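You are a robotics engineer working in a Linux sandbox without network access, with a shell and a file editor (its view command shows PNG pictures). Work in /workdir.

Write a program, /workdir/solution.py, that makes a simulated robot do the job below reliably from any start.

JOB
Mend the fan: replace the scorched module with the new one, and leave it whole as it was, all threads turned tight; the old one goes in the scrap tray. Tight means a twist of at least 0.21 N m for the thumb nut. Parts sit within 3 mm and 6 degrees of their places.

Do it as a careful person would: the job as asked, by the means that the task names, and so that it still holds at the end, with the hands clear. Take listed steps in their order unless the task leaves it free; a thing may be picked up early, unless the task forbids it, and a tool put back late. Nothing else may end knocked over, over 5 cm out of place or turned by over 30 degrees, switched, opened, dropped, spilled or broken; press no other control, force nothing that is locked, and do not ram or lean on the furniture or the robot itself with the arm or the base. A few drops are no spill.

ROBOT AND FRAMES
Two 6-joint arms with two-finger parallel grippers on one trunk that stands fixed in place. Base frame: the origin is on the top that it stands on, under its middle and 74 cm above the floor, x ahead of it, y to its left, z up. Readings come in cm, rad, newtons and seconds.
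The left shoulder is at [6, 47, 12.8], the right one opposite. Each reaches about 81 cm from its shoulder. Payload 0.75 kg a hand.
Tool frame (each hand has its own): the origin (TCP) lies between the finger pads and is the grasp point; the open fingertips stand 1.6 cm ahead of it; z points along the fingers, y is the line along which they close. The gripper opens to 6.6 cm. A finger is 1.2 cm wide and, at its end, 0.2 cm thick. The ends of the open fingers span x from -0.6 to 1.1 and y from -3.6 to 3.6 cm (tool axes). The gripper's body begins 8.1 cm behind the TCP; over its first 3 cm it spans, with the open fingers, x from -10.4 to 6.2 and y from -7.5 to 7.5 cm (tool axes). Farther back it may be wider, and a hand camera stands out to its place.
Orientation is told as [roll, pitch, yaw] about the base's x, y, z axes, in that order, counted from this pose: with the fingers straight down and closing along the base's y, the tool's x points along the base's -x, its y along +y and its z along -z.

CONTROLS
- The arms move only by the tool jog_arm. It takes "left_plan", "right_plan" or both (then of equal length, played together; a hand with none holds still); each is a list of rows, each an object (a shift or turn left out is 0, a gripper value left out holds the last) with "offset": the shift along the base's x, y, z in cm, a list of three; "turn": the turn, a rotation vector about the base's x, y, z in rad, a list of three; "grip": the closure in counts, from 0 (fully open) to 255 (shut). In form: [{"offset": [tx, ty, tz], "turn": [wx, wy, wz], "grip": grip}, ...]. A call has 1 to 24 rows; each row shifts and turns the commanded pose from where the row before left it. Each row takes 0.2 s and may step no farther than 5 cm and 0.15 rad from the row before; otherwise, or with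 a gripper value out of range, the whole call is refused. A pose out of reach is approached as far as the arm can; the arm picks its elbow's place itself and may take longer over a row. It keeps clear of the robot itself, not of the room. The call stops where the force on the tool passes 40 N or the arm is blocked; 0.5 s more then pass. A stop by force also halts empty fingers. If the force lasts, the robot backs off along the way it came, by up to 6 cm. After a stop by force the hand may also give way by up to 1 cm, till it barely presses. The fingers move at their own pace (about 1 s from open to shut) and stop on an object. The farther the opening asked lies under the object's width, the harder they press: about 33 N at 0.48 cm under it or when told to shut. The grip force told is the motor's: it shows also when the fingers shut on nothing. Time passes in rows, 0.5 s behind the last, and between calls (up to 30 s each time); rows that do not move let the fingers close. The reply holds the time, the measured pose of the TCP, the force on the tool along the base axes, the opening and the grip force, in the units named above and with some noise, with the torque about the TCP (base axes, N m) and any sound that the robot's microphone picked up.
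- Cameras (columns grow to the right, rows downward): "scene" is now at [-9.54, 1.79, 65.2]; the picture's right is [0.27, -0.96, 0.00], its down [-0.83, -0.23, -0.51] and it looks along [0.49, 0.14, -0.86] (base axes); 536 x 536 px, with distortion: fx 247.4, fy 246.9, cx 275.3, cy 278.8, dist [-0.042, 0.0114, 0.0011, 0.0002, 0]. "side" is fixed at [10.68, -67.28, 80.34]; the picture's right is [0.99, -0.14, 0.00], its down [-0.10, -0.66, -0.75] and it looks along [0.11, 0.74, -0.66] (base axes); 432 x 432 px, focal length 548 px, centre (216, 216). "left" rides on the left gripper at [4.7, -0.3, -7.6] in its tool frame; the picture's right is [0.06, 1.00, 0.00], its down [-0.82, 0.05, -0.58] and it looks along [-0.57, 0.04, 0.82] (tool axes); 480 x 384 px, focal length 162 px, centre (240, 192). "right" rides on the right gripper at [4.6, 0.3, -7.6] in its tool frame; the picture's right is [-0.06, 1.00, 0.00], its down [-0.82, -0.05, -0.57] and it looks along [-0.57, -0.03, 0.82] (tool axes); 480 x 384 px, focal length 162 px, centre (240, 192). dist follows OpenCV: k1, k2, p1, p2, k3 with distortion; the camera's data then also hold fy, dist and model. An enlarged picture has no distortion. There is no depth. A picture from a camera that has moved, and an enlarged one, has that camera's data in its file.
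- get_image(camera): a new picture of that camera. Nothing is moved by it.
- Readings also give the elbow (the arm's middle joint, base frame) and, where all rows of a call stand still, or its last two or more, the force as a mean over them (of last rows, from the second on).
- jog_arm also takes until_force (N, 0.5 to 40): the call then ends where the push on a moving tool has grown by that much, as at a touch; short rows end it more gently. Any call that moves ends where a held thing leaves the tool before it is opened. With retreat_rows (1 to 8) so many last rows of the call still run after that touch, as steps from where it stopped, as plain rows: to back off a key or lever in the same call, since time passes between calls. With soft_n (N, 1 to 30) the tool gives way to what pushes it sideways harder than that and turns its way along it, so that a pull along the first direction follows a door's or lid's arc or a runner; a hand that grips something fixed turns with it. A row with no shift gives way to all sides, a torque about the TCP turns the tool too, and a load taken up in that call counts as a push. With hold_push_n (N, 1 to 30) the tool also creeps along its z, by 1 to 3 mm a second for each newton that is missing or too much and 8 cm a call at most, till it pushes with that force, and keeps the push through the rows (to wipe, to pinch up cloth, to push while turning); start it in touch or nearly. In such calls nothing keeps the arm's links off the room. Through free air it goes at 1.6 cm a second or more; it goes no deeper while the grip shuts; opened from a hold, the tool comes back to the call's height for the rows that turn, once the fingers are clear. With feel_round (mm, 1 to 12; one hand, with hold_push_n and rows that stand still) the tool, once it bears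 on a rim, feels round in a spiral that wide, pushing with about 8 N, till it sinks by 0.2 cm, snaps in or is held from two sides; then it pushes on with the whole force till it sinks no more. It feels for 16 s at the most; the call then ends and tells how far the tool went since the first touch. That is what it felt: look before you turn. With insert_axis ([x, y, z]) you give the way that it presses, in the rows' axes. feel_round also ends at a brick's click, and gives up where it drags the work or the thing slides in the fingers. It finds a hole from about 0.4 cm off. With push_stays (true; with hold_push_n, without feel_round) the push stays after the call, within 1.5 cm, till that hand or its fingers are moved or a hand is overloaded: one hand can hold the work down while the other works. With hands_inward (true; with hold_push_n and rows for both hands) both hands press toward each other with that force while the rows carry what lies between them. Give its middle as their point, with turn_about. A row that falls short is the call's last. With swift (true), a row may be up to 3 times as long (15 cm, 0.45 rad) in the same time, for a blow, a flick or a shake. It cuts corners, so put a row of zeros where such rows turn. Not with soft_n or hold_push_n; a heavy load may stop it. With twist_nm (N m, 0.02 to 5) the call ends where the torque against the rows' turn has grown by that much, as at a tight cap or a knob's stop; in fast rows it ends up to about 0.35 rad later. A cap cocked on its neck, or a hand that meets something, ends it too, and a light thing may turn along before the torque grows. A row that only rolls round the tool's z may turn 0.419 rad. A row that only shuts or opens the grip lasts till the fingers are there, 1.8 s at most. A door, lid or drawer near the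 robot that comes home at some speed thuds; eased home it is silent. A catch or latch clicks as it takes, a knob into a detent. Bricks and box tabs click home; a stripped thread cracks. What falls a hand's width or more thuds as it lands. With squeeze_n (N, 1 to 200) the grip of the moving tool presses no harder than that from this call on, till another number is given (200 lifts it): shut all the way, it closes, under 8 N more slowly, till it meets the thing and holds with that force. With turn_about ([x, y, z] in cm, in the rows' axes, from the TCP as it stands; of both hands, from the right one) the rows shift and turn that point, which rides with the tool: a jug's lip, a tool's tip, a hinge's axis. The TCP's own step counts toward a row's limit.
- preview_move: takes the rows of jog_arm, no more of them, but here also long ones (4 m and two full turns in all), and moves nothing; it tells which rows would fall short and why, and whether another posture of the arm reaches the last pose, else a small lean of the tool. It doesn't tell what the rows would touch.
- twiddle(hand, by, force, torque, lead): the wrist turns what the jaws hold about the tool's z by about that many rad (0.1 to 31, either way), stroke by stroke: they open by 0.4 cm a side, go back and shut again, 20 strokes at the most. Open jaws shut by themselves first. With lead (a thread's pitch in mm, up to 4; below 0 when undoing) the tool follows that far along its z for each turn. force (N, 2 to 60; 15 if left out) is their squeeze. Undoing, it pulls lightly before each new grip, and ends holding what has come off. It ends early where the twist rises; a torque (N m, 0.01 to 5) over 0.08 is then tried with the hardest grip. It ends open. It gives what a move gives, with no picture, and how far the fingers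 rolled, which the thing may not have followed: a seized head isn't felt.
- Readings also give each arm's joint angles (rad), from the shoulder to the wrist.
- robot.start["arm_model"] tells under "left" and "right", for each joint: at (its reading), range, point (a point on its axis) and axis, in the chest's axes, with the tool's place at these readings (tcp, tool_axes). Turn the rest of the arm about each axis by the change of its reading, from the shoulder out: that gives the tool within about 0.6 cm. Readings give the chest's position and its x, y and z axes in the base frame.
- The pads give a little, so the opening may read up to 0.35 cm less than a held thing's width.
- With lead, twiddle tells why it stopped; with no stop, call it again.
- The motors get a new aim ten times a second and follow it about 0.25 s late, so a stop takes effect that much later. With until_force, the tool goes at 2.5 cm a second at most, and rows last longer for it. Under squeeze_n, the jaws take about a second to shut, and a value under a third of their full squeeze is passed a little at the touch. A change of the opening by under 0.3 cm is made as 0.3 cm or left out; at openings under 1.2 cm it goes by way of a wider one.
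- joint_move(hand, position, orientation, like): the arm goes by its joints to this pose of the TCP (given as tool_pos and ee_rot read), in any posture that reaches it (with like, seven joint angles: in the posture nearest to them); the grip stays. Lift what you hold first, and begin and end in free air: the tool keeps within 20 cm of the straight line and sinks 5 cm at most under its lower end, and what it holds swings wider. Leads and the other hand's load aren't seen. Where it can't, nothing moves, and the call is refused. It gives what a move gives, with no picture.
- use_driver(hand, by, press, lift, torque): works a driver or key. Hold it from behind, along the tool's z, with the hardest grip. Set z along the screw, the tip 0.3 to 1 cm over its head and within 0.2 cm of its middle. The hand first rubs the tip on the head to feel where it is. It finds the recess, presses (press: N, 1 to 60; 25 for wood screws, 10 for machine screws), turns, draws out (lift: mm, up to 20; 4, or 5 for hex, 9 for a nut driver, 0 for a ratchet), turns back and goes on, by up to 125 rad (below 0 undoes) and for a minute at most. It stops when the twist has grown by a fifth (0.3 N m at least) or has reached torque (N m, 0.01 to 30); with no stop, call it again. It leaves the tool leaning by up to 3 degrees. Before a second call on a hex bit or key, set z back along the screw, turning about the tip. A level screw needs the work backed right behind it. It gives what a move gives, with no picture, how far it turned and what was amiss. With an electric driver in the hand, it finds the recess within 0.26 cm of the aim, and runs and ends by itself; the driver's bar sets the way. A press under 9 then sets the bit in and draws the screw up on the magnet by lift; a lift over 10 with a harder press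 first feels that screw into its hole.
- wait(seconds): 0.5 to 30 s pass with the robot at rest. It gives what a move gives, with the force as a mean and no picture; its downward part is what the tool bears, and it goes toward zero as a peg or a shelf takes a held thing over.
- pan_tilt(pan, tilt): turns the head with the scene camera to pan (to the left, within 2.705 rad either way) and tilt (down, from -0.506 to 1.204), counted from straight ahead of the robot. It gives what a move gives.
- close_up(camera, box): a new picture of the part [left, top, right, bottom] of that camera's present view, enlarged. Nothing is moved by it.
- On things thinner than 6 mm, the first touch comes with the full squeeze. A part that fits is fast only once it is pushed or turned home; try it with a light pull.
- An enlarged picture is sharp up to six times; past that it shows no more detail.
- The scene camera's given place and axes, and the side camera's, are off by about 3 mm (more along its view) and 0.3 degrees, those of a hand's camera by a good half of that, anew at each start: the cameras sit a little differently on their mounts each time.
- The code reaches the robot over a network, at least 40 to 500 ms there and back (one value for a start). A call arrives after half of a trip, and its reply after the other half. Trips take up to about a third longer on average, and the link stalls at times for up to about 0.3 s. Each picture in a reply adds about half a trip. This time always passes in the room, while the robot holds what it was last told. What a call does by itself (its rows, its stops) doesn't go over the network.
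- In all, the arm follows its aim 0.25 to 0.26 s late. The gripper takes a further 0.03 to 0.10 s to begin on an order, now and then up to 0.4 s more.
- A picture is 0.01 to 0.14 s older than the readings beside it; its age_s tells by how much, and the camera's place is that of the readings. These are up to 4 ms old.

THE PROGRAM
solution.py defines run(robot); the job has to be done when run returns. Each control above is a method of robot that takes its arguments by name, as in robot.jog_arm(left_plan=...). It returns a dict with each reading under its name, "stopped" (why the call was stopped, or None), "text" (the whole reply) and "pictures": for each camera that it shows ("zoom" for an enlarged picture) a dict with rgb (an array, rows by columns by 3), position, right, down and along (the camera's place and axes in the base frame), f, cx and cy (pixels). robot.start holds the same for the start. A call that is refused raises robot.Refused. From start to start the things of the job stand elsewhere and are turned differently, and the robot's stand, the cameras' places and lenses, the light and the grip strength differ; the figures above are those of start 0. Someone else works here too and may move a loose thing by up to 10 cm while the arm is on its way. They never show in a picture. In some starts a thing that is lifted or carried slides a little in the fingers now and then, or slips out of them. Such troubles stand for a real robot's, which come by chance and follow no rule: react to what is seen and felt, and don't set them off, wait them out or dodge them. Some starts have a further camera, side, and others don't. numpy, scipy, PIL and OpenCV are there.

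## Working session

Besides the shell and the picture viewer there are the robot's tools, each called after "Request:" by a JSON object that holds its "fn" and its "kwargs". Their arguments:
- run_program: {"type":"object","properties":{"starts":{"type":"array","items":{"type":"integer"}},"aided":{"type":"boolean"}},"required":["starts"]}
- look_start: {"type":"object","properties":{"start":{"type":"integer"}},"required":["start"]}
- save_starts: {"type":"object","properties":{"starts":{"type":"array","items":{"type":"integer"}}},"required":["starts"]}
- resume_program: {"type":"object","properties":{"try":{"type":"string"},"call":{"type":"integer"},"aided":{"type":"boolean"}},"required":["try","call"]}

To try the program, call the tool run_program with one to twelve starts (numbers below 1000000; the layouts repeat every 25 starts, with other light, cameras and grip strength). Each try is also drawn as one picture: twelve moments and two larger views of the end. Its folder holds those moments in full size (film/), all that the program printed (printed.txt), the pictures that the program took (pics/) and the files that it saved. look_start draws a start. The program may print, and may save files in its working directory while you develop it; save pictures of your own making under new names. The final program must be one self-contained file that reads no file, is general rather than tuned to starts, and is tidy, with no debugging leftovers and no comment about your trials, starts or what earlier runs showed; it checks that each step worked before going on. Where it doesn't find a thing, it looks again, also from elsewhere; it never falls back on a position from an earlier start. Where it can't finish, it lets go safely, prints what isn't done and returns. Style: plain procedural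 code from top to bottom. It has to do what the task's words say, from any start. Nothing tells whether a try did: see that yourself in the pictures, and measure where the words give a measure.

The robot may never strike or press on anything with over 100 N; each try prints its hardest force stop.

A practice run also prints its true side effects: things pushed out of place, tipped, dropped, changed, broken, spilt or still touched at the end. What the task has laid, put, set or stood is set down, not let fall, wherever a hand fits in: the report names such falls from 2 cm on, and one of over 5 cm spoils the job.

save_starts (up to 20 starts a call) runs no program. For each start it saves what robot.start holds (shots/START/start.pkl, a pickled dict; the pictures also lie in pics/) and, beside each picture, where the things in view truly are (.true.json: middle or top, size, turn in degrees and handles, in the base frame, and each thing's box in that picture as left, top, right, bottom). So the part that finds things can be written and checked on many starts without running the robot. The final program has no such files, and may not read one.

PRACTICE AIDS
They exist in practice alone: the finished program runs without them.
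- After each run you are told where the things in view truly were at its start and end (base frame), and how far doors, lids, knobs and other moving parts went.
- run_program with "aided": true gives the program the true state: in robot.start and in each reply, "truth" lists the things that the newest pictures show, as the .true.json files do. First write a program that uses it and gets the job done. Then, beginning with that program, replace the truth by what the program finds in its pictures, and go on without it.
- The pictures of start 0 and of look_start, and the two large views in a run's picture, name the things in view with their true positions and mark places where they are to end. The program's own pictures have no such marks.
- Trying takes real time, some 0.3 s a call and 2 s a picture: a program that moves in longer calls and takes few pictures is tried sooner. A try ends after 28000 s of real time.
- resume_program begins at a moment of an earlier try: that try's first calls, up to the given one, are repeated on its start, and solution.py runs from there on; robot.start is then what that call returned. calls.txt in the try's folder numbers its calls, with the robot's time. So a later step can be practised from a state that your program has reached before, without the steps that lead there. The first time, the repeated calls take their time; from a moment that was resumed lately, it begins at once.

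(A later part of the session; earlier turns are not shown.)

```bash
cd /workdir && wc -l a_arm.py b_see.py c_job.py dbg.py && cat mk.sh && cat a_arm.py
```

```text
  218 a_arm.py
  347 b_see.py
  731 c_job.py
   93 dbg.py
 1389 total
cat a_arm.py b_see.py c_job.py dbg.py > solution.py
import cv2
import numpy as np
from scipy.ndimage import distance_transform_edt, gaussian_filter1d, map_coordinates, maximum_filter
from scipy.optimize import least_squares
from scipy.spatial.transform import Rotation

HANDS = ("left", "right")
UP = np.array([0.0, 0.0, 1.0])
FINGERS_DOWN = np.diag([-1.0, 1.0, -1.0])
REAL_JOINTS = [0, 1, 3, 4, 5, 6]
FRICTION_BAND = np.array([2.6, 10.0, 7.0, 3.2, 4.0, 3.2]) * 1e-3
JOINT_STIFFNESS = 25000.0
FULL_OPENING = 6.6

state = {}


class Mishap(Exception):
    """A step has gone wrong."""


# ---------------------------------------------------------------- geometry

def spin(angle):
    c, s = np.cos(angle), np.sin(angle)
    return np.array([[c, -s, 0.0], [s, c, 0.0], [0.0, 0.0, 1.0]])


def matrix(rotvec):
    return cv2.Rodrigues(np.array(rotvec, float))[0]


def rotvec(mat):
    return Rotation.from_matrix(mat).as_rotvec()


def wrap(angle, period=2 * np.pi):
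    return (angle + period / 2) % period - period / 2


def orthonormal(mat):
    u, _, v = np.linalg.svd(np.array(mat, float))
    return u @ v


# ---------------------------------------------------------------- arms

def call(name, **arguments):
    try:
        reply = getattr(state["robot"], name)(**arguments)
    except state["robot"].Refused as reason:
        raise Mishap(f"{name} was refused: {reason}")
    if "left_tool_pos" in reply:
        state["reading"] = reply
    return reply


def read(hand, name):
    return np.array(state["reading"][f"{hand}_{name}"], float)


def tool_pose(hand):
    return read(hand, "tool_pos"), Rotation.from_euler("xyz", read(hand, "ee_rot")).as_matrix() @ FINGERS_DOWN


def forward(hand, q):
    """Tool position, tool axes and Jacobian at the joint angles q."""
    arm = state[hand]
    turn, shift, points, axes = np.eye(3), np.zeros(3), [], []
    for point, axis, angle in zip(arm["points"], arm["axes"], q - arm["at"]):
        points.append(turn @ point + shift)
        axes.append(turn @ axis)
        step = matrix(axis * angle)
        shift = shift + turn @ (point - step @ point)
        turn = turn @ step
    tcp = turn @ arm["tcp"] + shift
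    axes = np.array(axes)
    return tcp, turn @ arm["tool_axes"], np.vstack([np.cross(axes, tcp - np.array(points)).T, axes.T])


def inverse(hand, position, axes):
    """Joint angles for a tool pose, or None where the arm cannot take it."""
    q = read(hand, "joint angles")[REAL_JOINTS]
    for _ in range(40):
        p, r, jacobian = forward(hand, q)
        step = np.linalg.lstsq(jacobian, np.r_[position - p, rotvec(axes @ r.T)], rcond=None)[0]
        q = q + step * min(1.0, 0.3 / max(np.abs(step).max(), 1e-9))
        if np.abs(step).max() < 1e-6:
            q[5] = wrap(q[5])
            low, high = state[hand]["range"].T
            return q if (q > low - 0.01).all() and (q < high + 0.01).all() else None
    return None


def joints(hand):
    q = inverse(hand, *tool_pose(hand))
    return read(hand, "joint angles")[REAL_JOINTS] if q is None else q


def aimed_joints(hand):
    q = inverse(hand, *state[hand]["aim"])
    return joints(hand) if q is None else q


def wrist_axes(hand, q):
    """The axes of the three wrist joints as columns; their zero errors turn the tool away from its reading."""
    return forward(hand, q)[2][3:, 3:]


def true_axes(hand, read_axes):
    return matrix(wrist_axes(hand, joints(hand)) @ state[hand]["wrist_error"]) @ read_axes


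def set_up(robot):
    state.clear()
    state.update(robot=robot, reading=robot.start)
    chest = np.array(robot.start["chest position"], float)
    for hand in HANDS:
        model = robot.start["arm_model"][hand]
        axes = np.array(model["axis"], float)[REAL_JOINTS]
        position, tool_axes = tool_pose(hand)
        picture = robot.start["pictures"].get(hand) or call("get_image", camera=hand)["pictures"][hand]
        mount = (tool_axes.T @ (np.array(picture["position"]) - position),
                 orthonormal([picture["right"], picture["down"], picture["along"]]) @ tool_axes)
        state[hand] = {
            "at": np.array(model["at"])[REAL_JOINTS],
            "range": np.array(model["range"])[REAL_JOINTS],
            "points": np.array(model["point"])[REAL_JOINTS] + chest,
            "axes": axes / np.linalg.norm(axes, axis=1)[:, None],
            "tcp": np.array(model["tcp"]) + chest,
            "tool_axes": orthonormal(np.array(model["tool_axes"]).T),
            "aim": (position + UP, spin(read(hand, "ee_rot")[2]) @ FINGERS_DOWN),
            "lean": np.zeros(6),
            "wrist_error": np.zeros(3),
            "told_mount": mount,
            "mount": mount,
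            "lens": {"f": picture["f"], "centre": np.array([picture["cx"], picture["cy"]])},
            "held": None,
            "calibrated": False,
        }


def grips(hand, part):
    return abs(read(hand, "grip_width") - part["width"]) < 0.45


def play(hand, rows, **options):
    """Run rows on one arm, keeping track of the commanded pose and of where each joint lies in its friction band.

    Returns whether a twist that was asked for has ended the rows.
    """
    arm = state[hand]
    before, aimed = joints(hand), aimed_joints(hand)
    for first in range(0, len(rows), 24):
        batch = rows[first:first + 24]
        reply = call("jog_arm", **{f"{hand}_plan": batch}, **options)
        for row in batch:
            arm["aim"] = (arm["aim"][0] + row.get("offset", 0.0), matrix(row.get("turn", [0, 0, 0])) @ arm["aim"][1])
        if reply["stopped"] or f"{hand} hand out of reach" in reply["text"]:
            position, axes = tool_pose(hand)
            arm["aim"] = (position + 0.7 * UP, matrix(-0.011 * forward(hand, joints(hand))[2][3:, 1]) @ axes)
        if reply["stopped"]:
            if "twist_nm" not in options:
                raise Mishap(reply["stopped"])
            return True
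    went = joints(hand) - before
    slack = np.clip(arm["lean"] + (aimed_joints(hand) - aimed - went) / FRICTION_BAND, -1, 1)
    arm["lean"] = np.where(np.abs(went) > 0.003, np.sign(went), slack)
    if arm["held"] and not grips(hand, arm["held"]):
        raise Mishap(f"the {arm['held']['name']} has slipped")
    return False


def move(hand, position, axes, pace=2.0):
    """One straight move of the measured tool pose.

    Joints that change direction are led through their friction band. A stretched arm goes slowly, as its friction reads as force.
    """
    arm, aimed, goal = state[hand], aimed_joints(hand), inverse(hand, position, axes)
    if goal is None:
        raise Mishap(f"the {hand} arm cannot reach {np.round(position, 1)}")
    change = goal - joints(hand)
    lean = np.where(np.abs(change) > 0.001, np.sign(change), arm["lean"])
    first = aimed + FRICTION_BAND * (lean - arm["lean"])
    ends = [forward(hand, q)[0] for q in (first, first + change)]
    elbow_pace = 0.06 * max(min(goal[2], aimed[2]), 0.4) ** 2
    turning = np.abs(change[[0, 3, 5]]).sum() + np.linalg.norm(axes[:, 2] - arm["aim"][1][:, 2])
    count = int(max(np.linalg.norm(ends[1] - ends[0]) / pace, turning / 0.11, abs(change[2]) / elbow_pace)) + 1
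    rows, (p, r, _) = [], forward(hand, aimed)
    for share in np.arange(1, count + 1) / count:
        next_p, next_r = ends[0] + share * (ends[1] - ends[0]), forward(hand, first + share * change)[1]
        rows.append({"offset": (next_p - p).tolist(), "turn": rotvec(next_r @ r.T).tolist()})
        p, r = next_p, next_r
    play(hand, rows)


def settle(hand, position, axes, within=0.06):
    """Move gently, then correct until the readings are at the pose."""
    for _ in range(6):
        p, r = tool_pose(hand)
        off = position - p
        if np.hypot(*off[:2]) < within and abs(off[2]) < 2 * within and np.linalg.norm(rotvec(axes @ r.T)) < 0.12 * within:
            return
        move(hand, position, axes, 0.6)
        if read(hand, "contact_force")[2] > 15.0:
            raise Mishap(f"something is in the way of the {hand} hand")
    if np.linalg.norm(position - read(hand, "tool_pos")) > within + 1.0:
        raise Mishap(f"the {hand} hand does not get to {np.round(position, 1)}")


def press(hand, force):
    """Bear down harder by so many newtons, commanding the joints just as that load bends them, so that no side force arises."""
    aimed = aimed_joints(hand)
    position, axes, jacobian = forward(hand, aimed)
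    next_position, next_axes, _ = forward(hand, aimed - force * jacobian[2] / JOINT_STIFFNESS)
    lean = state[hand]["lean"]
    play(hand, [{"offset": (next_position - position).tolist(), "turn": rotvec(next_axes @ axes.T).tolist()}])
    state[hand]["lean"] = lean
```

```bash
cd /workdir && cat b_see.py
```

```text
# ---------------------------------------------------------------- shapes of the things

DARK, BRIGHT, WARM = ("grey", -1), ("grey", 1), ("warm", 1)
MODULE_SEAT, HEAD_SEAT, NUT_SEAT, NUT_ON_TIP, STUD_TOP = 6.2, 6.8, 11.25, 11.87, 12.2
REST_TOP, TRAY_FLOOR, FINGER_LENGTH = 1.4, 0.4, 1.6


def rectangle(half_x, half_y, corner=0.0):
    arcs = []
    for quarter, (sx, sy) in enumerate(((1, 1), (-1, 1), (-1, -1), (1, -1))):
        angles = (quarter + np.linspace(0, 1, 4 if corner else 1)) * np.pi / 2
        arcs.append(np.c_[sx * (half_x - corner) + corner * np.cos(angles), sy * (half_y - corner) + corner * np.sin(angles)])
    return np.vstack(arcs + [arcs[0][:1]])


def circle(radius, count):
    angles = np.linspace(0, 2 * np.pi, count + 1)
    return radius * np.c_[np.cos(angles), np.sin(angles)]


def outline(paths, height, shade, near=None, step=0.2, probe=(0.35, 0.35), exact=True):
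    """Points along level paths that have the thing on their left. Sides that face the camera show at the height `near`."""
    points, normals = [], []
    for path in np.array(paths, float):
        for a, b in zip(path[:-1], path[1:]):
            length = np.linalg.norm(b - a)
            count = max(1, int(length / step))
            points += [[*(a + (b - a) * (k + 0.5) / count), height] for k in range(count)]
            normals += [[(b - a)[1] / length, -(b - a)[0] / length, 0.0]] * count
    return {"points": np.array(points), "normals": np.array(normals), "drop": 0.0 if near is None else height - near,
            "shade": shade, "probe": probe, "exact": exact}


def block(half_x, half_y, low, high, y=0.0):
    return np.array([[-half_x, y - half_y, low], [half_x, y + half_y, high]])


def solid(outlines, blocks, folds):
    """A shape: what shows of it, what it hides, and in how many turns it looks the same."""
    return {"outlines": outlines, "blocks": blocks, "folds": folds}


def stack(*layers):
    """One shape out of (shape, height) pairs."""
    return solid([dict(line, points=line["points"] + z * UP) for shape, z in layers for line in shape["outlines"]],
                 [corners + z * UP for shape, z in layers for corners in shape["blocks"]],
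                 min(shape["folds"] for shape, _ in layers))


FOOT = solid([outline([rectangle(6.2, 4.17, 1.3)], 0.6, DARK, step=0.3, probe=(0.3, 0.7))],
             [block(3.2, 0.9, 0.7, 5.2), block(3.0, 1.9, 5.0, 6.1), block(0.4, 0.4, MODULE_SEAT, STUD_TOP)], 2)
OLD_MODULE = solid([outline([rectangle(2.2, 2.2)], 0.6, WARM)], [block(2.15, 2.15, 0.0, 0.5)], 4)
NEW_MODULE = solid([outline([rectangle(2.2, 2.2)], 0.6, BRIGHT)], OLD_MODULE["blocks"], 4)
HEAD = solid([outline([rectangle(2.7, 2.19)], 4.45, DARK, near=np.nan),
              outline([circle(0.5, 12) + [0.0, -5.4]], 2.5, WARM, probe=(0.4, 0.6), exact=False)],
             [block(2.65, 2.15, 0.6, 4.4), block(1.3, 1.1, 1.1, 3.7, y=-3.3), block(7.7, 0.5, 1.8, 3.2, y=-5.0)], 1)
NUT = solid([outline([circle(1.535, 36)], 1.58, WARM)], [block(1.2, 1.2, 0.0, 1.4)], 12)
LOOSE_HEAD = solid([outline([rectangle(2.7, 2.19)], 4.45, DARK, near=0.3), HEAD["outlines"][1]], HEAD["blocks"], 1)
LOOSE_NUT = solid([outline([circle(1.535, 36)], 1.58, WARM, near=0.1),
                   outline([circle(0.3, 8)], 1.58, DARK, probe=(0.3, 0.6), exact=False)], NUT["blocks"], 12)
UPTURNED_HEAD = solid([outline([rectangle(2.2, 2.19)], 4.45, DARK, near=np.nan),
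                       outline([circle(0.5, 12) + [0.0, -5.4]], 1.95, WARM, probe=(0.4, 0.6), exact=False)],
                      [block(2.15, 2.15, 3.0, 4.4), block(2.75, 2.15, 0.0, 2.6),
                       block(1.3, 1.1, 0.7, 3.3, y=-3.3), block(7.7, 0.5, 1.3, 2.7, y=-5.0)], 1)
UPTURNED_NUT = solid([outline([circle(1.535, 36)], 1.0, WARM)], [block(1.2, 1.2, 0.0, 0.8)], 12)
HEAD_FACE = np.array([np.linspace([-2.45, y, 4.45], [2.45, y, 4.45], 50) for y in np.r_[-1.7:-0.6:0.1, 0.7:1.8:0.1]])
NUT_FACE = np.array([np.linspace([*(0.55 * way), 1.58], [*(1.2 * way), 1.58], 14) for way in circle(1.0, 24)])
REST_END = np.array([[2.3, -1.4], [3.5, -1.4], [3.5, 1.4], [2.3, 1.4]])
MODULE_ON_REST = stack((NEW_MODULE, REST_TOP), (solid([outline([REST_END, -REST_END], REST_TOP, WARM, exact=False)], [], 2), 0.0))
TRAY = solid([outline([rectangle(6.5, 5.0, 1.0)], 2.2, BRIGHT, step=0.5, probe=(0.2, 0.45)),
              outline([rectangle(6.1, 4.6, 0.7)], 2.2, DARK, step=0.5, probe=(0.4, 0.2), exact=False)], [], 2)
HAND_BODY = np.array([block(1.2, 3.9, -FINGER_LENGTH, 40.0), block(2.2, 5.2, 2.5, 40.0), block(2.5, 7.5, 7.0, 40.0),
                      [[-6.2, -2.2, 7.2], [0.0, 2.2, 40.0]], [[0.0, -2.8, 8.0], [10.4, 2.8, 40.0]]])
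FINGER_END = np.array([[-0.70, 3.70], [-0.79, 3.355], [0.28, 3.355], [0.95, 3.70]])
FINGERTIPS = solid([outline([path], -FINGER_LENGTH, DARK, step=0.08, probe=(0.15, 0.15))
                    for path in (FINGER_END, FINGER_END[::-1] * [1, -1])], [], 1)


# ---------------------------------------------------------------- cameras

def from_tool(view, tcp, tool):
    """A hand's view as it is with the tool at this pose."""
    eye, axes = state[view["hand"]]["mount"]
    return dict(view, tcp=tcp, tool=tool, eye=tcp + tool @ eye, axes=axes @ tool.T)


def tilted(view, tilt):
    return from_tool(view, view["tcp"], matrix([*tilt, 0.0]) @ view["tool"]) if view["hand"] else view


def as_view(picture, hand=None):
    rgb = picture["rgb"].astype(np.float32)
    view = {"hand": hand, "f": picture["f"], "centre": np.array([picture["cx"], picture["cy"]]),
            "eye": np.array(picture["position"], float), "axes": orthonormal([picture["right"], picture["down"], picture["along"]]),
            "rgb": rgb, "grey": np.log(rgb.mean(axis=2) + 8), "warm": 0.5 * np.log((rgb[..., 0] + 12) / (rgb[..., 2] + 12))}
    if not hand:
        return view
    eye, axes = state[hand]["told_mount"]
    tool = view["axes"].T @ axes
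    view.update(opening=float(read(hand, "grip_width")), held=state[hand]["held"])
    return from_tool(view, view["eye"] - tool @ eye, true_axes(hand, tool))


def project(view, points):
    rays = (points - view["eye"]) @ view["axes"].T
    return view["centre"] + view["f"] * rays[..., :2] / np.maximum(rays[..., 2:], 0.1)


def placed(points, place):
    return points @ spin(place[3]).T + place[:3]


def box_around(view, points, size):
    """The part of a picture of this size that shows the points."""
    pixels = project(view, points)
    low, high = pixels.min(axis=0), pixels.max(axis=0)
    half = size / 2 * np.clip(((high - low) / size).max(), 1 / 6, 1)
    middle = np.clip((low + high) / 2, half, size - half)
    return np.r_[middle - half, middle + half].tolist()


def hand_view(hand, shape, place, margin, in_hand=False):
    """An enlarged picture of a shape at a place: on the table, or in the frame of the hand held fingers down."""
    position, axes = tool_pose(hand)
    pose = (np.zeros(3), FINGERS_DOWN) if in_hand else (position, true_axes(hand, axes))
    points = np.vstack([line["points"] + margin * line["normals"] for line in shape["outlines"]])
    lens = state[hand]["lens"]
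    box = box_around(from_tool(dict(lens, hand=hand), *pose), placed(points, place), 2 * lens["centre"])
    view = as_view(call("close_up", camera=hand, box=box)["pictures"]["zoom"], hand)
    return from_tool(dict(view, held=None), *pose) if in_hand else view


def table_view(middle, reach):
    """A picture of a part of the table from the head."""
    call("pan_tilt", pan=float(np.arctan2(middle[1], max(middle[0], 0) + 10)), tilt=1.15)
    whole = as_view(call("get_image", camera="scene")["pictures"]["scene"])
    points = np.c_[middle[:2] + circle(max(reach, 28.0), 8), np.zeros(9)]
    box = box_around(whole, points, np.array(whole["rgb"].shape[1::-1]))
    return without_paper(as_view(call("close_up", camera="scene", box=box)["pictures"]["zoom"]))


def without_paper(view):
    """A view with any large sheet of paper blanked out: its drawings look like the parts."""
    pale = (view["grey"] > np.median(view["grey"]) + 0.3) & (np.abs(view["warm"] - np.median(view["warm"])) < 0.15)
    blank = np.zeros(pale.shape, np.uint8)
    for contour in cv2.findContours(pale.astype(np.uint8), cv2.RETR_EXTERNAL, cv2.CHAIN_APPROX_SIMPLE)[0]:
        if cv2.contourArea(contour) > 170 * (view["f"] / view["eye"][2]) ** 2:
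            cv2.fillPoly(blank, [cv2.convexHull(contour)], 1)
    return dict(view, **{channel: np.where(blank, np.float32(np.nan), view[channel]) for channel in ("grey", "warm")})


# ---------------------------------------------------------------- finding shapes in pictures

def sample(image, pixels):
    at = (pixels - 0.5).astype(np.float32)
    return cv2.remap(image, at[..., 0], at[..., 1], cv2.INTER_LINEAR, borderMode=cv2.BORDER_CONSTANT, borderValue=np.nan)


def crosses(eye, points, blocks, beyond):
    """Which rays from the eye pass through a block before they have gone `beyond` times the way to their point."""
    way = points - eye + 1e-9
    hit = np.zeros(len(points), bool)
    for low, high in blocks:
        a, b = (low - eye) / way, (high - eye) / way
        enter, leave = np.minimum(a, b).max(axis=1), np.maximum(a, b).min(axis=1)
        hit |= (leave > np.maximum(enter, 0)) & (enter < beyond)
    return hit


def behind_hand(view, points):
    """Which points the fingers, or the part between them, hide."""
    eye, points = ((p - view["tcp"]) @ view["tool"] @ FINGERS_DOWN for p in (view["eye"], points))
    gap = view["opening"] / 2 - 0.25
    fingers = [block(half_x, 3.0, low, high, y=side * (gap + 3.0))
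               for side in (-1, 1) for half_x, low, high in ((0.9, -1.9, 0.0), (1.7, 0.0, 2.5), (2.6, 2.5, 7.0))]
    hidden = crosses(eye, points, fingers, 1.1)
    if view["held"]:
        hold = view["held"]["hold"]
        eye, points = ((p - hold[:3]) @ spin(hold[3]) for p in (eye, points))
        hidden |= crosses(eye, points, [corners + [[-0.2], [0.2]] for corners in view["held"]["shape"]["blocks"]], 1.0)
    return hidden


def in_sight(view, shape, place):
    """The outlines of a shape at a place, cut down to the points that the view can show."""
    eye = spin(-place[3]) @ (view["eye"] - place[:3])
    seen = []
    for line in shape["outlines"]:
        points, normals = line["points"].copy(), line["normals"]
        points[((eye - points) * normals).sum(axis=1) > 0.0, 2] -= line["drop"]
        keep = np.isfinite(points[:, 2])
        points, normals = points[keep], normals[keep]
        beside = points + 0.2 * normals
        pixels = project(view, placed(points, place))
        keep = ((pixels > 5) & (pixels < np.array(view["rgb"].shape[1::-1]) - 5)).all(axis=1)
        if line["exact"]:
            keep &= ~crosses(eye, beside, shape["blocks"], 50 if line["shade"] is DARK else 0.99)
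        if view["hand"]:
            keep &= ~behind_hand(view, placed(beside, place))
        if keep.sum() > 3:
            seen.append(dict(line, points=points[keep], normals=normals[keep]))
    return seen


def flatten(view, image, middle, height, cells, pitch):
    """A picture redrawn on a level plane, as a square of 2 cells + 1 on a side with x along its rows."""
    steps = np.arange(-cells, cells + 1) * pitch
    x, y = np.meshgrid(middle[0] + steps, middle[1] + steps)
    size = view["f"] * pitch / np.linalg.norm(np.r_[middle[:2], height] - view["eye"])
    return sample(cv2.GaussianBlur(image, (0, 0), max(0.6 * size, 0.5)), project(view, np.dstack([x, y, np.full(x.shape, height)])))


def contrast_maps(view, lines, middle, yaws, cells, pitch):
    """For every outline, yaw and shift on the table: how well the picture shows the contrast expected across it."""
    margin = int((max(np.hypot(*line["points"][:, :2].T).max() for line in lines) + 1) / pitch) + 2
    side, planes = 2 * cells + 1, {}
    maps = np.zeros((len(lines), len(yaws), side, side), np.float32)
    for n, line in enumerate(lines):
        channel, sign = line["shade"]
        every = max(1, len(line["points"]) // 40)
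        points, normals = line["points"][::every], line["normals"][::every]
        for z in set(points[:, 2]):
            planes[z] = flatten(view, view[channel], middle, middle[2] + z, cells + margin, pitch) * np.float32(4 * sign)
        for k, yaw in enumerate(yaws):
            inner, outer = (np.round((points + d * normals) @ spin(yaw).T / pitch).astype(int) + margin
                            for d in (-line["probe"][0], line["probe"][1]))
            for z, a, b in zip(points[:, 2], inner, outer):
                step = planes[z][a[1]:a[1] + side, a[0]:a[0] + side] - planes[z][b[1]:b[1] + side, b[0]:b[0] + side]
                maps[n, k] += np.fmax(np.minimum(step, 1), -0.3) / len(points)
            maps[n, k] = cv2.GaussianBlur(maps[n, k], (3, 3), 0.15 / pitch)
    return maps


def candidates(view, shape, middle, reach):
    """The three likeliest places of a shape within a wide reach, at any yaw."""
    pitch = 0.3
    cells, yaws = int(reach / pitch), np.arange(0, 2 * np.pi / shape["folds"], 0.12)
    total = np.zeros((len(yaws), 2 * cells + 1, 2 * cells + 1))
    for some in np.array_split(np.arange(len(yaws)), len(yaws) // 4):
        lines = in_sight(view, shape, np.r_[middle[:3], yaws[some].mean()]) or shape["outlines"]
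        total[some] = contrast_maps(view, lines, middle, yaws[some], cells, pitch).mean(axis=0)
    for _ in range(3):
        k, row, column = np.unravel_index(total.argmax(), total.shape)
        yield np.array([middle[0] + (column - cells) * pitch, middle[1] + (row - cells) * pitch, middle[2], yaws[k]])
        total[:, max(row - 12, 0):row + 13, max(column - 12, 0):column + 13] = -np.inf


def summit(scores):
    """The index of the highest score; where the top is flat, of its middle."""
    top = np.argwhere(scores > scores.max() - 0.015)
    return top[np.argmin(((top - top.mean(axis=0)) ** 2).sum(axis=1))]


def match(view, shape, place, reach, turn, slack):
    """A shape's outlines near a place, each with its own best place within a slack of the others, and their mean score."""
    lines = in_sight(view, shape, place)
    if not lines:
        return [], [place], 0.0
    pitch = 0.125
    cells, spare = int((reach + slack) / pitch), int(slack / pitch)
    yaws = place[3] + np.arange(-int(turn / 0.05), int(turn / 0.05) + 1) * 0.05
    maps = contrast_maps(view, lines, place, yaws, cells, pitch)
    total = maximum_filter(maps, (1, 1, 2 * spare + 1, 2 * spare + 1)).sum(axis=0) + 0.1 * maps.sum(axis=0)
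    k, row, column = summit(total)
    top, left = max(row - spare, 0), max(column - spare, 0)
    windows, places = maps[:, k, top:row + spare + 1, left:column + spare + 1], []
    for window in windows:
        r, c = summit(window)
        places.append(np.array([place[0] + (left + c - cells) * pitch, place[1] + (top + r - cells) * pitch, place[2], yaws[k]]))
    return lines, places, windows.max(axis=(1, 2)).mean()


def edges_near(view, line, place, reach):
    """The sharp edges across an outline's points: the whole outline is shifted onto the best first, then each point."""
    pixels = project(view, placed(line["points"], place))
    outward, along = ((project(view, placed(line["points"] + 0.01 * way, place)) - pixels) / 0.01
                      for way in (line["normals"], np.cross(UP, line["normals"])))
    along /= np.linalg.norm(along, axis=1)[:, None]
    across = along[:, ::-1] * [1, -1]
    across *= np.sign((across * outward).sum(axis=1))[:, None]
    scale = (across * outward).sum(axis=1)
    half = int(2 * (1.8 * reach * scale.max() + 8))
    steps = np.arange(-half, half + 1) / 2
    channel, sign = line["shade"]
    image = (view["rgb"] @ np.float32([1, 0, -1] if channel == "warm" else [1 / 3] * 3)) * -sign
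    profile = np.mean([sample(image, pixels[:, None] + t * along[:, None] + steps[:, None] * across[:, None])
                       for t in range(-4, 5)], axis=0)
    rise = np.nan_to_num(np.gradient(profile, axis=1)) * 2
    rise = gaussian_filter1d(rise, 1.5, axis=1) - 0.9 * gaussian_filter1d(rise, 6.0, axis=1)
    shifts = np.array([(x, y) for x in np.linspace(-1, 1, 25) for y in np.linspace(-1, 1, 25)])
    moved = scale[:, None] * (line["normals"][:, :2] @ shifts.T) * reach
    strength = maximum_filter(np.sqrt(rise.clip(0, 9)), (1, 1 + 2 * int(reach * scale.mean() / 6)))
    votes = np.take_along_axis(strength, np.round(2 * moved).astype(int) + half, axis=1).sum(axis=0)
    apart = steps - moved[:, np.argmax(votes * (1 - 0.05 * (shifts ** 2).sum(axis=1))), None]
    apart /= np.maximum(reach * scale / 4, 2.0)[:, None]
    peaks = (rise > np.roll(rise, 1, axis=1)) & (rise >= np.roll(rise, -1, axis=1)) & (np.abs(apart) <= 1)
    best = np.argmax(rise * peaks * np.exp(-0.5 * apart ** 2), axis=1).clip(1, len(steps) - 2)
    before, at, after = (rise[np.arange(len(best)), best + d] for d in (-1, 0, 1))
    offset = steps[best] + 0.25 * (before - after) / np.minimum(before - 2 * at + after, -1e-6)
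    good = peaks[np.arange(len(best)), best] & (at > max(0.4, 0.06 * np.percentile(at, 75)))
    return line["points"][good], (pixels + offset[:, None] * across)[good], (across / scale[:, None])[good]


def solve(view, marks, values, prior, doubt, loose):
    """The place (x, y, z, yaw) and the tilt of the tool that bring marked points onto their edges, and what each misses by."""
    points, pixels, across = marks

    def misses(v):
        return ((project(tilted(view, v[4:]), placed(points, v)) - pixels) * across).sum(axis=1)

    weights = 1.0
    for _ in range(3):
        values = least_squares(lambda v: np.r_[weights * misses(v) / 0.05, (v - prior) / doubt], values, method="lm", max_nfev=100).x
        weights = 1 / np.sqrt(1 + (misses(values) / loose) ** 2)
    return values, misses(values)


def refine(view, shape, values, prior, doubt, reaches):
    """Draw a shape onto the sharp edges, in ever narrower steps. Returns its place and the share of its edges found."""
    for reach in reaches:
        seen = tilted(view, values[4:])
        lines = [line for line in in_sight(seen, shape, values) if line["exact"]]
        if not lines:
            return prior, 0.0
        marks = [np.vstack(part) for part in zip(*(edges_near(seen, line, values, reach) for line in lines))]
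        values, misses = solve(view, marks, values, prior, doubt, max(reach / 8, 0.02))
    return values, (np.abs(misses) < 0.04).sum() / sum(len(line["points"]) for line in lines)


def fit(view, shape, prior, doubt, reach, turn, slack):
    """Fit a shape to a view. Returns its place with the tool's tilt, its contrast score and the share of its edges found."""
    values = prior
    for wide in (reach, slack):
        seen = tilted(view, values[4:])
        lines, places, _ = match(seen, shape, values[:4], wide, turn, slack)
        if not lines:
            return prior, 0.0, 0.0
        points = np.vstack([line["points"] for line in lines] * 2)
        pixels = np.vstack([project(seen, placed(line["points"], at)) for line, at in zip(lines, places)] * 2)
        size = np.linalg.norm(placed(points, places[0]) - seen["eye"], axis=1)[:, None] / view["f"] / 3
        marks = points, pixels, size * np.repeat(np.eye(2), len(points) // 2, axis=0)
        values, _ = solve(view, marks, np.r_[np.mean(places, axis=0), values[4:]], prior, doubt, 0.1)
    values, share = max((refine(view, shape, start, prior, doubt, (0.9, 0.4, 0.2, 0.1)[first:])
                         for start in (values, prior) for first in (0, 1)), key=lambda found: found[1])
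    return values, match(tilted(view, values[4:]), shape, values[:4], 0.13, 0.0, 0.13)[2], share
```

```bash
cd /workdir && sed -n 1,380p c_job.py
```

```text
# ---------------------------------------------------------------- moving about

TRAVEL_HEIGHT, REST_HEIGHT = 18.5, 31.0
ROLL_LIMIT = 2.9
EASY_REACH, LOW_REACH = 49.0, 55.0
TOUCH = 7.5
SLANT_IN, SLANT_OUT = 0.72, -0.8


def from_shoulder(hand, point):
    """The distance and the direction of a point from a shoulder, seen from above."""
    way = point[..., :2] - state[hand]["points"][0, :2]
    return np.linalg.norm(way, axis=-1), np.arctan2(way[..., 1], way[..., 0])


def wrist_twist(hand):
    """How far the wrist is turned from the middle of its range, counter-clockwise as seen from above."""
    return wrap(read(hand, "ee_rot")[2] - from_shoulder(hand, read(hand, "tool_pos"))[1])


def hand_for(place, preferred):
    """The preferred hand if it reaches a place, or else the nearer one."""
    return min(HANDS, key=lambda hand: (max(from_shoulder(hand, place)[0], LOW_REACH), hand != preferred))


def highest(hand, position, axes):
    """The position, lowered as far as needed for the arm to reach it with some ease, and the joint angles about there."""
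    spare = spin(from_shoulder(hand, position)[1]) @ [0.5, 0.0, 0.8]
    for sink in np.arange(0.0, max(position[2] - 14.5, 0.1), 0.5):
        q = inverse(hand, position + spare - sink * UP, axes)
        if q is not None:
            return position - sink * UP, q
    raise Mishap(f"the {hand} arm cannot reach {np.round(position, 1)}")


def pose_for(hand, place, height, turn, lean=0.0):
    """The pose that brings the held part, or else the grasp point, to a height over a place and a turn against it."""
    hold = state[hand]["held"]["hold"] if state[hand]["held"] else np.zeros(6)
    yaw = spin(place[3] + turn - hold[3])
    position = place[:3] + height * UP - yaw @ hold[:3]
    wanted = axes = yaw @ matrix([hold[4], hold[5] + lean, 0.0]) @ FINGERS_DOWN
    for _ in range(3):
        axes = matrix(-wrist_axes(hand, highest(hand, position, axes)[1]) @ state[hand]["wrist_error"]) @ wanted
    return position, axes


def travel(hand, position, axes, within=0.06):
    """Go to a pose, with the other hand out of the way; unless it is close by, the way leads over everything on the table."""
    clear_off("right" if hand == "left" else "left")
    here, here_axes = tool_pose(hand)
    if np.hypot(*(position - here)[:2]) > 1.2 or np.linalg.norm(rotvec(axes @ here_axes.T)) > 0.3:
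        height = max(TRAVEL_HEIGHT, here[2], position[2])
        if height > here[2] + 0.5:
            move(hand, highest(hand, np.r_[here[:2], height], here_axes)[0], here_axes)
        move(hand, highest(hand, np.r_[position[:2], height], axes)[0], axes)
    settle(hand, highest(hand, position, axes)[0], axes, within)


def clear_off(hand):
    """Raise a hand and take it to its side, out of the head's view."""
    position, axes = tool_pose(hand)
    rest = np.r_[state[hand]["points"][0, :2] * [1.0, 0.92] + [24.0, 0.0], REST_HEIGHT]
    if np.linalg.norm(position - rest) < 9.0:
        return
    if position[2] < REST_HEIGHT - 1.0:
        raised = np.r_[position[:2], REST_HEIGHT]
        if inverse(hand, raised + 4 * UP, axes) is None:
            move(hand, highest(hand, np.r_[position[:2], max(position[2], TRAVEL_HEIGHT)], axes)[0], axes)
            raised, axes, _ = forward(hand, joints(hand) - [0.0, 0.22, 0.0, 0.0, 0.0, 0.0])
        move(hand, raised, axes)
    move(hand, rest, FINGERS_DOWN, 3.0)


def lower(hand, position, axes, step):
    """Go straight down to a pose in small steps, until something is in the way. Returns the height still missing."""
    stalls = 0
    for _ in range(60):
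        z = read(hand, "tool_pos")[2]
        way = min(z - position[2], step)
        if way < 0.1:
            break
        move(hand, np.r_[position[:2], z - way], axes)
        stalls = stalls + 1 if z - read(hand, "tool_pos")[2] < 0.4 * way else 0
        push = read(hand, "contact_force")[2]
        if push + 2.2 * stalls > TOUCH:
            press(hand, min(3.0 - push, 0.0))
            break
    return read(hand, "tool_pos")[2] - position[2]


def lift(hand, position, axes, step):
    """Go straight up to a pose in small steps."""
    for _ in range(30):
        z = read(hand, "tool_pos")[2]
        if z > position[2] - 0.1:
            return
        move(hand, np.r_[position[:2], min(z + step, position[2])], axes)
    raise Mishap("the hand is held down")


def set_grip(hand, opening):
    play(hand, [{"grip": int(255 * (1 - min(opening / FULL_OPENING, 1)))}])


def roll(hand, angle, step, **options):
    """Turn the tool about its own axis, counter-clockwise as seen from above."""
    count = int(abs(angle) / step) + 1
    return play(hand, [{"turn": (state[hand]["aim"][1][:, 2] * -angle / count).tolist()}] * count, **options)


# ---------------------------------------------------------------- finding things

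WIDE_AREAS = np.array([[18.0, 17.0, 0.0], [22.0, -15.0, 0.0], [35.0, 30.0, 0.0], [5.0, 30.0, 0.0]])
SMALL_AREAS = np.array([[26.0, 12.0, 0.0], [10.0, 18.0, 0.0], [28.0, 32.0, 0.0], [26.0, -12.0, 0.0], [10.0, -18.0, 0.0]])


def new_site(name, shape, look, score, place=None):
    """A thing on the table: its shape, its look from afar, the contrast score that it has to reach and its place (x, y, z, yaw)."""
    return {"name": name, "shape": shape, "look": look, "score": score, "place": place, "home": None}


def overhead_view(middle, reach):
    """A picture of a part of the table from a hand held high over it."""
    hand = hand_for(middle, state["worker"])
    distance, direction = from_shoulder(hand, middle)
    position = middle + spin(direction) @ [np.clip(distance, 22.0, 42.0) - distance, 0.0, REST_HEIGHT]
    travel(hand, position, spin(direction) @ FINGERS_DOWN, 1.0)
    return without_paper(hand_view(hand, NUT, np.r_[middle, 0.0], reach))


def guesses(site):
    """Places within reach where a thing seems to be, in one view after another: around its last place, then all over the table."""
    shape, last = site["look"], site["place"]
    searches = [(table_view, middle, 30.0) for middle in WIDE_AREAS] + [(overhead_view, middle, 13.0) for middle in SMALL_AREAS]
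    if last is not None:
        searches = [(viewer, np.r_[last[:2], 0.0], 13.0) for viewer in (table_view, overhead_view)] + searches
    for viewer, middle, reach in searches:
        for hand in HANDS:
            clear_off(hand)
        view = viewer(middle, reach + 4.0)
        found = [match(view, shape, place, 0.6, 0.1, 0.0) for place in candidates(view, shape, middle, reach)]
        for _, (place, *_), score in sorted(found, key=lambda each: -each[2]):
            if score > site["score"] and min(from_shoulder(hand, place)[0] for hand in HANDS) < LOW_REACH + 1.5:
                yield place if last is None else np.r_[place[:3], last[3] + wrap(place[3] - last[3], 2 * np.pi / shape["folds"])]
    raise Mishap(f"the {site['name']} is not to be seen")


def observe(hand, site, reach, lean=0.002):
    """Measure a thing with a hand's camera. Returns its place and the tilt of the tool, or None if it is not there."""
    view = hand_view(hand, site["shape"], site["place"], reach + 1.2)
    values, score, share = fit(view, site["shape"], np.r_[site["place"], 0.0, 0.0], np.array([5.0, 5.0, 0.5, 0.3, lean, lean]),
                               reach, 0.1 + 0.06 * reach, 0.4 + 7 * lean)
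    return values if share > 0.48 and score + min(share, 0.75) > site["score"] + 0.55 else None


def look_down(hand, site, reach):
    """Measure a thing from travelling height, with the wrist straight."""
    place = site["place"]
    travel(hand, *pose_for(hand, np.r_[place[:2], 0.0, from_shoulder(hand, place)[1]], TRAVEL_HEIGHT, 0.0), 0.3)
    return observe(hand, site, reach, 0.01 if state[hand]["calibrated"] else 0.1)


def seek(site):
    """Look for a thing until a hand's camera bears a guess out."""
    for place in guesses(site):
        values = look_down(hand_for(place, state["worker"]), dict(site, place=place), 3.0)
        if values is not None:
            site["place"] = site["home"] = values[:4]
            return


def check_hold(hand):
    """Measure where the held part lies in the hand; it may have slid down. Returns whether it has been made out."""
    part = state[hand]["held"]
    view = hand_view(hand, part["shape"], part["hold"], 1.4, in_hand=True)
    for slide in (0.0, 0.6, 1.2, 1.8):
        values, _, share = fit(view, part["shape"], part["hold"] - [0.0, 0.0, slide, 0.0, 0.0, 0.0],
                               np.array([0.5, 0.1, 0.5, 0.03, 0.003, 0.05]), 0.8, 0.0, 0.13)
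        if share > 0.65:
            part["hold"] = values
            return True
    return False


def obstacles(site):
    """Points on top of the head's post and of the things that lie around a site."""
    points = [np.c_[circle(2.3, 12), np.full(13, REST_HEIGHT)]]
    for other in [state["fan"], state["tray"]] + [part["site"] for part in state["parts"]]:
        if other is not None and other is not site and other["place"] is not None:
            ridges = [np.linspace([*low[:2], high[2]], high, 9) for low, high in other["shape"]["blocks"]]
            points.append(placed(np.vstack([line["points"] for line in other["shape"]["outlines"]] + ridges), other["place"]))
    return np.vstack(points)


def awkwardness(hand, site, turns):
    """For each turn of the hand down at a site: how far it twists the wrist, and how near the hand comes to other things."""
    held = state[hand]["held"]
    yaws = site["place"][3] + np.array(turns) - (held["hold"][3] if held else 0.0)
    twists = np.abs(wrap(yaws - from_shoulder(hand, site["place"])[1]))
    around = obstacles(site) - site["place"][:3] - 2.0 * UP
    gaps = np.array([min(np.maximum(low - points, points - high).max(axis=1).min() for low, high in HAND_BODY)
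                     for points in (around @ spin(yaw) for yaw in yaws)])
    return 100 * (twists > ROLL_LIMIT) + twists + 5 * np.maximum(1.5 - gaps, 0.0)


def line_up(hand, site, heights, turns, lean=0.002, level=0, extra_cost=0.0):
    """Come down over a site, correcting by the hand's camera at each of the heights; it is sought anew if it has gone.

    Returns the turn chosen and the tilt of the tool as it was last seen.
    """
    turn, searches = None, 0
    for _ in range(14):
        if turn is None:
            turn = turns[np.argmin(awkwardness(hand, site, turns) + extra_cost)]
        travel(hand, *pose_for(hand, site["place"], heights[level], turn), 0.06 if level == len(heights) - 1 else 0.15)
        if state[hand]["held"] and not check_hold(hand):
            raise Mishap(f"the {state[hand]['held']['name']} lies askew in the fingers")
        values = observe(hand, site, 1.0 if level else 3.0, lean)
        shift = np.inf if values is None else np.hypot(*(values[:2] - site["place"][:2]))
        if values is not None:
            site.update(place=values[:4], home=values[:4] if site["home"] is None else site["home"])
        elif level == 0:
            searches += 1
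            if searches > 2:
                break
            seek(site)
        if shift > 0.7:
            level, turn = 0, None
        elif level < len(heights) - 1:
            level += 1
        else:
            return turn, values[4:]
    raise Mishap(f"the hand does not come into line with the {site['name']}")


def free_spot(part, hands):
    """A place on the bare table with room for a part, within the reach of these hands."""
    for hand in HANDS:
        clear_off(hand)
    fan, pitch, cells = state["fan"]["place"], 0.5, 80
    middle = np.r_[fan[:2] + np.mean([state[hand]["points"][0, :2] for hand in hands], axis=0), 0.0] / 2
    view = table_view(middle, cells * pitch)
    grey, warm = (flatten(view, view[channel], middle, 0.0, cells, pitch) for channel in ("grey", "warm"))
    bare = ((np.hypot(*np.gradient(grey)) + np.hypot(*np.gradient(warm)) < 0.06)
            & (np.abs(grey - np.nanmedian(grey)) < 0.6) & (np.abs(warm - np.nanmedian(warm)) < 0.1))
    room, headroom = (distance_transform_edt(np.pad(mask, 1))[1:-1, 1:-1] * pitch for mask in (bare, np.isfinite(grey)))
    spots = middle[:2] + np.dstack(np.meshgrid(*[np.arange(-cells, cells + 1) * pitch] * 2))
    to_fan, direction = np.linalg.norm(spots - fan[:2], axis=2), from_shoulder(hands[0], spots)[1]
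    margins = [headroom - 9, to_fan - 7 - part["span"], np.linalg.norm(spots, axis=2) - 7 - part["span"], spots[..., 0] + 5]
    for hand in hands:
        margins += [from_shoulder(hand, spots)[0] - 21, LOW_REACH - 2 - from_shoulder(hand, spots)[0]]
    rows, columns = np.indices(room.shape)
    for x, y, radius in part["room"]:
        shift = (x + 1j * y) * np.exp(1j * direction) / pitch
        margins.append(map_coordinates(room, [rows + shift.imag, columns + shift.real], order=1) - radius)
    margin = np.min(margins, axis=0)
    merit = np.minimum(margin, 2.5) - 0.06 * np.abs(to_fan - 24) + 0.06 * np.minimum(headroom, 18)
    best = np.unravel_index(np.argmax(merit), margin.shape)
    if margin[best] < -1.0:
        raise Mishap(f"there is no room on the table for the {part['name']}")
    return np.r_[spots[best], 0.0, direction[best]]


# ---------------------------------------------------------------- calibration

def calibrate(hand, site):
    """Find how the camera sits on the hand, from the fingertips, and how the hand leans, from a thing that stands level."""
    arm = state[hand]
    height = max(line["points"][:, 2].max() for line in site["shape"]["outlines"]) / 2 + 10.5
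    set_grip(hand, FULL_OPENING)
    for twist in () if arm["calibrated"] else (0.0, 0.7, -0.7, 1.4, -1.4, 2.1):
        turn = from_shoulder(hand, site["place"])[1] + twist - site["place"][3]
        travel(hand, *pose_for(hand, site["place"], 20.0, turn), 0.5)
        view = dict(hand_view(hand, FINGERTIPS, np.zeros(4), 0.9, in_hand=True), hand=None)
        values, _, share = fit(view, FINGERTIPS, np.zeros(6), np.array([0.3, 0.3, 0.3, 0.01, 1.0, 1.0]), 0.7, 0.0, 0.13)
        if share > 0.85:
            arm["mount"] = (arm["mount"][0] - FINGERS_DOWN @ values[:3], arm["mount"][1])
            break
    _, tilt = line_up(hand, site, [height + 3.0], [0.0, np.pi], lean=0.1)
    arm["wrist_error"] += np.linalg.solve(wrist_axes(hand, joints(hand)), [*tilt, 0.0])
    for _ in range(3):
        rolls, readings = [], []
        for quarter in (0.0, np.pi / 2, np.pi):
            turn, tilt = line_up(hand, site, [height], quarter + np.array([0.0, -0.5, 0.5]), lean=0.02)
            rolls.append([1.0, np.exp(1j * (site["place"][3] + turn))])
            readings.append([complex(*site["place"][:2]), complex(*tilt)])
        (steady, turning), misfit = np.linalg.lstsq(rolls, readings, rcond=None)[:2]
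        if misfit[0] < 0.15 ** 2 and misfit[1] < 0.012 ** 2 and abs(turning[0]) < 0.3:
            arm["wrist_error"] += np.linalg.solve(wrist_axes(hand, joints(hand)), [steady[1].real, steady[1].imag, 0.0])
            skew = FINGERS_DOWN @ matrix([turning[1].real, turning[1].imag, 0.0]) @ FINGERS_DOWN
            arm["mount"] = (skew @ arm["mount"][0] - FINGERS_DOWN @ [turning[0].real, turning[0].imag, 0.0], arm["mount"][1] @ skew.T)
            break
    arm["calibrated"] = True


# ---------------------------------------------------------------- handling parts

def new_part(name, look, stud_seat, grip_turns, span, room, upright, upturned=None):
    """A loose part: its height on the stud, how far it juts out, the discs (x, y, radius) that it covers and the ways it can lie."""
    return dict(upright, name=name, look=look, stud_seat=stud_seat, grip_turns=np.array(grip_turns), span=span, room=room,
                ways=[way for way in (upright, upturned) if way], site=None, seat=0.0, last=None, tried=[])


def site_for(part, place):
    return new_site(part["name"], part["shape"], part["look"], 0.55, place)


def record(part, site, seat=0.0):
    """Note at which site and height a part lies, and what the fan looks like then."""
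    fan = state["fan"]
    part.update(site=site, seat=seat)
    layers = sorted(((each["shape"], each["seat"]) for each in state["parts"] if each["site"] is fan), key=lambda layer: layer[1])
    fan["shape"] = fan["look"] = stack((FOOT, 0.0), *(layers[1:] or layers))


def grasp(hand, part, height):
    """Shut the fingers on a part whose underside lies this far below the grasp point."""
    set_grip(hand, 0.0)
    if not grips(hand, part):
        raise Mishap(f"the fingers have missed the {part['name']}")
    part["hold"] = np.array([0.0, 0.0, -height, 0.0, 0.0, 0.0])
    state[hand]["held"] = part


def let_go(hand):
    part, state[hand]["held"] = state[hand]["held"], None
    if part:
        part["last"] = np.r_[read(hand, "tool_pos")[:2], 0.0, 0.0]
    set_grip(hand, read(hand, "grip_width") + 1.6)


def take(hand, part):
    """Grip a part where it lies and raise it straight up, clear of the stud if it is on it.

    A flat part is gripped as deep as the fingertips can go beside it. A grip that has failed is not the first choice again.
    """
    site, seat, fan, folds = part["site"], part["seat"], state["fan"], part["shape"]["folds"]
    turns = part["grip_turns"] if site is fan or folds == 1 else np.arange(folds) * 2 * np.pi / folds
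    cost = 2.0 * np.array([part["tried"].count(turn) for turn in turns]) + (awkwardness(hand, fan, turns) if folds == 1 else 0.0)
    part["tried"].append(turns[np.argmin(awkwardness(hand, site, turns) + cost)])
    if site is not fan:
        part.update(site=None, last=site["place"])
    set_grip(hand, part["width"] + 1.8)
    spare = max(FINGER_LENGTH + 0.4 - part["grasp_height"], 0.0)
    height = seat + part["grasp_height"] + spare
    turn, _ = line_up(hand, site, [max(height + 7.0, 15.0), height + 2.6, height], turns, 0.01, extra_cost=cost)
    position, axes = pose_for(hand, site["place"], height, turn)
    settle(hand, position, axes)
    if spare:
        lower(hand, position - spare * UP, axes, 0.2)
    grasp(hand, part, read(hand, "tool_pos")[2] - site["place"][2] - seat)
    part["hold"][3], part["tried"] = wrap(-turn, 2 * np.pi / folds), []
    record(part, None)
    lift(hand, position + (STUD_TOP - seat + 0.8 if site is fan else 1.5) * UP, axes, 0.5)


def lies_at(hand, part, place):
    """Whether the hand's camera sees a part at this place."""
    values = observe(hand, dict(site_for(part, place), score=0.4), 1.0)
    return values is not None and np.hypot(*(values[:2] - place[:2])) < 0.8 and abs(values[2] - place[2]) < 0.45


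def set_down(hand, place):
    """Lower the held part at a place until it rests there, let go and see that it lies there."""
    part = state[hand]["held"]
    travel(hand, *pose_for(hand, place, 4.0, 0.0), 0.2)
    check_hold(hand)
    position, axes = pose_for(hand, place, 0.0, 0.0)
    lower(hand, position + 1.0 * UP, axes, 0.6)
    if not 0.1 < lower(hand, position - 1.5 * UP, axes, 0.25) < 2.8:
        raise Mishap(f"the {part['name']} does not come to rest on the table")
    let_go(hand)
    place = np.r_[place[:2], read(hand, "tool_pos")[2] - max(-part["hold"][2], FINGER_LENGTH), place[3]]
    lift(hand, position + 3.5 * UP, axes, 1.2)
    if not lies_at(hand, part, place):
        raise Mishap(f"the {part['name']} does not lie where it was put")
    record(part, site_for(part, place))
```

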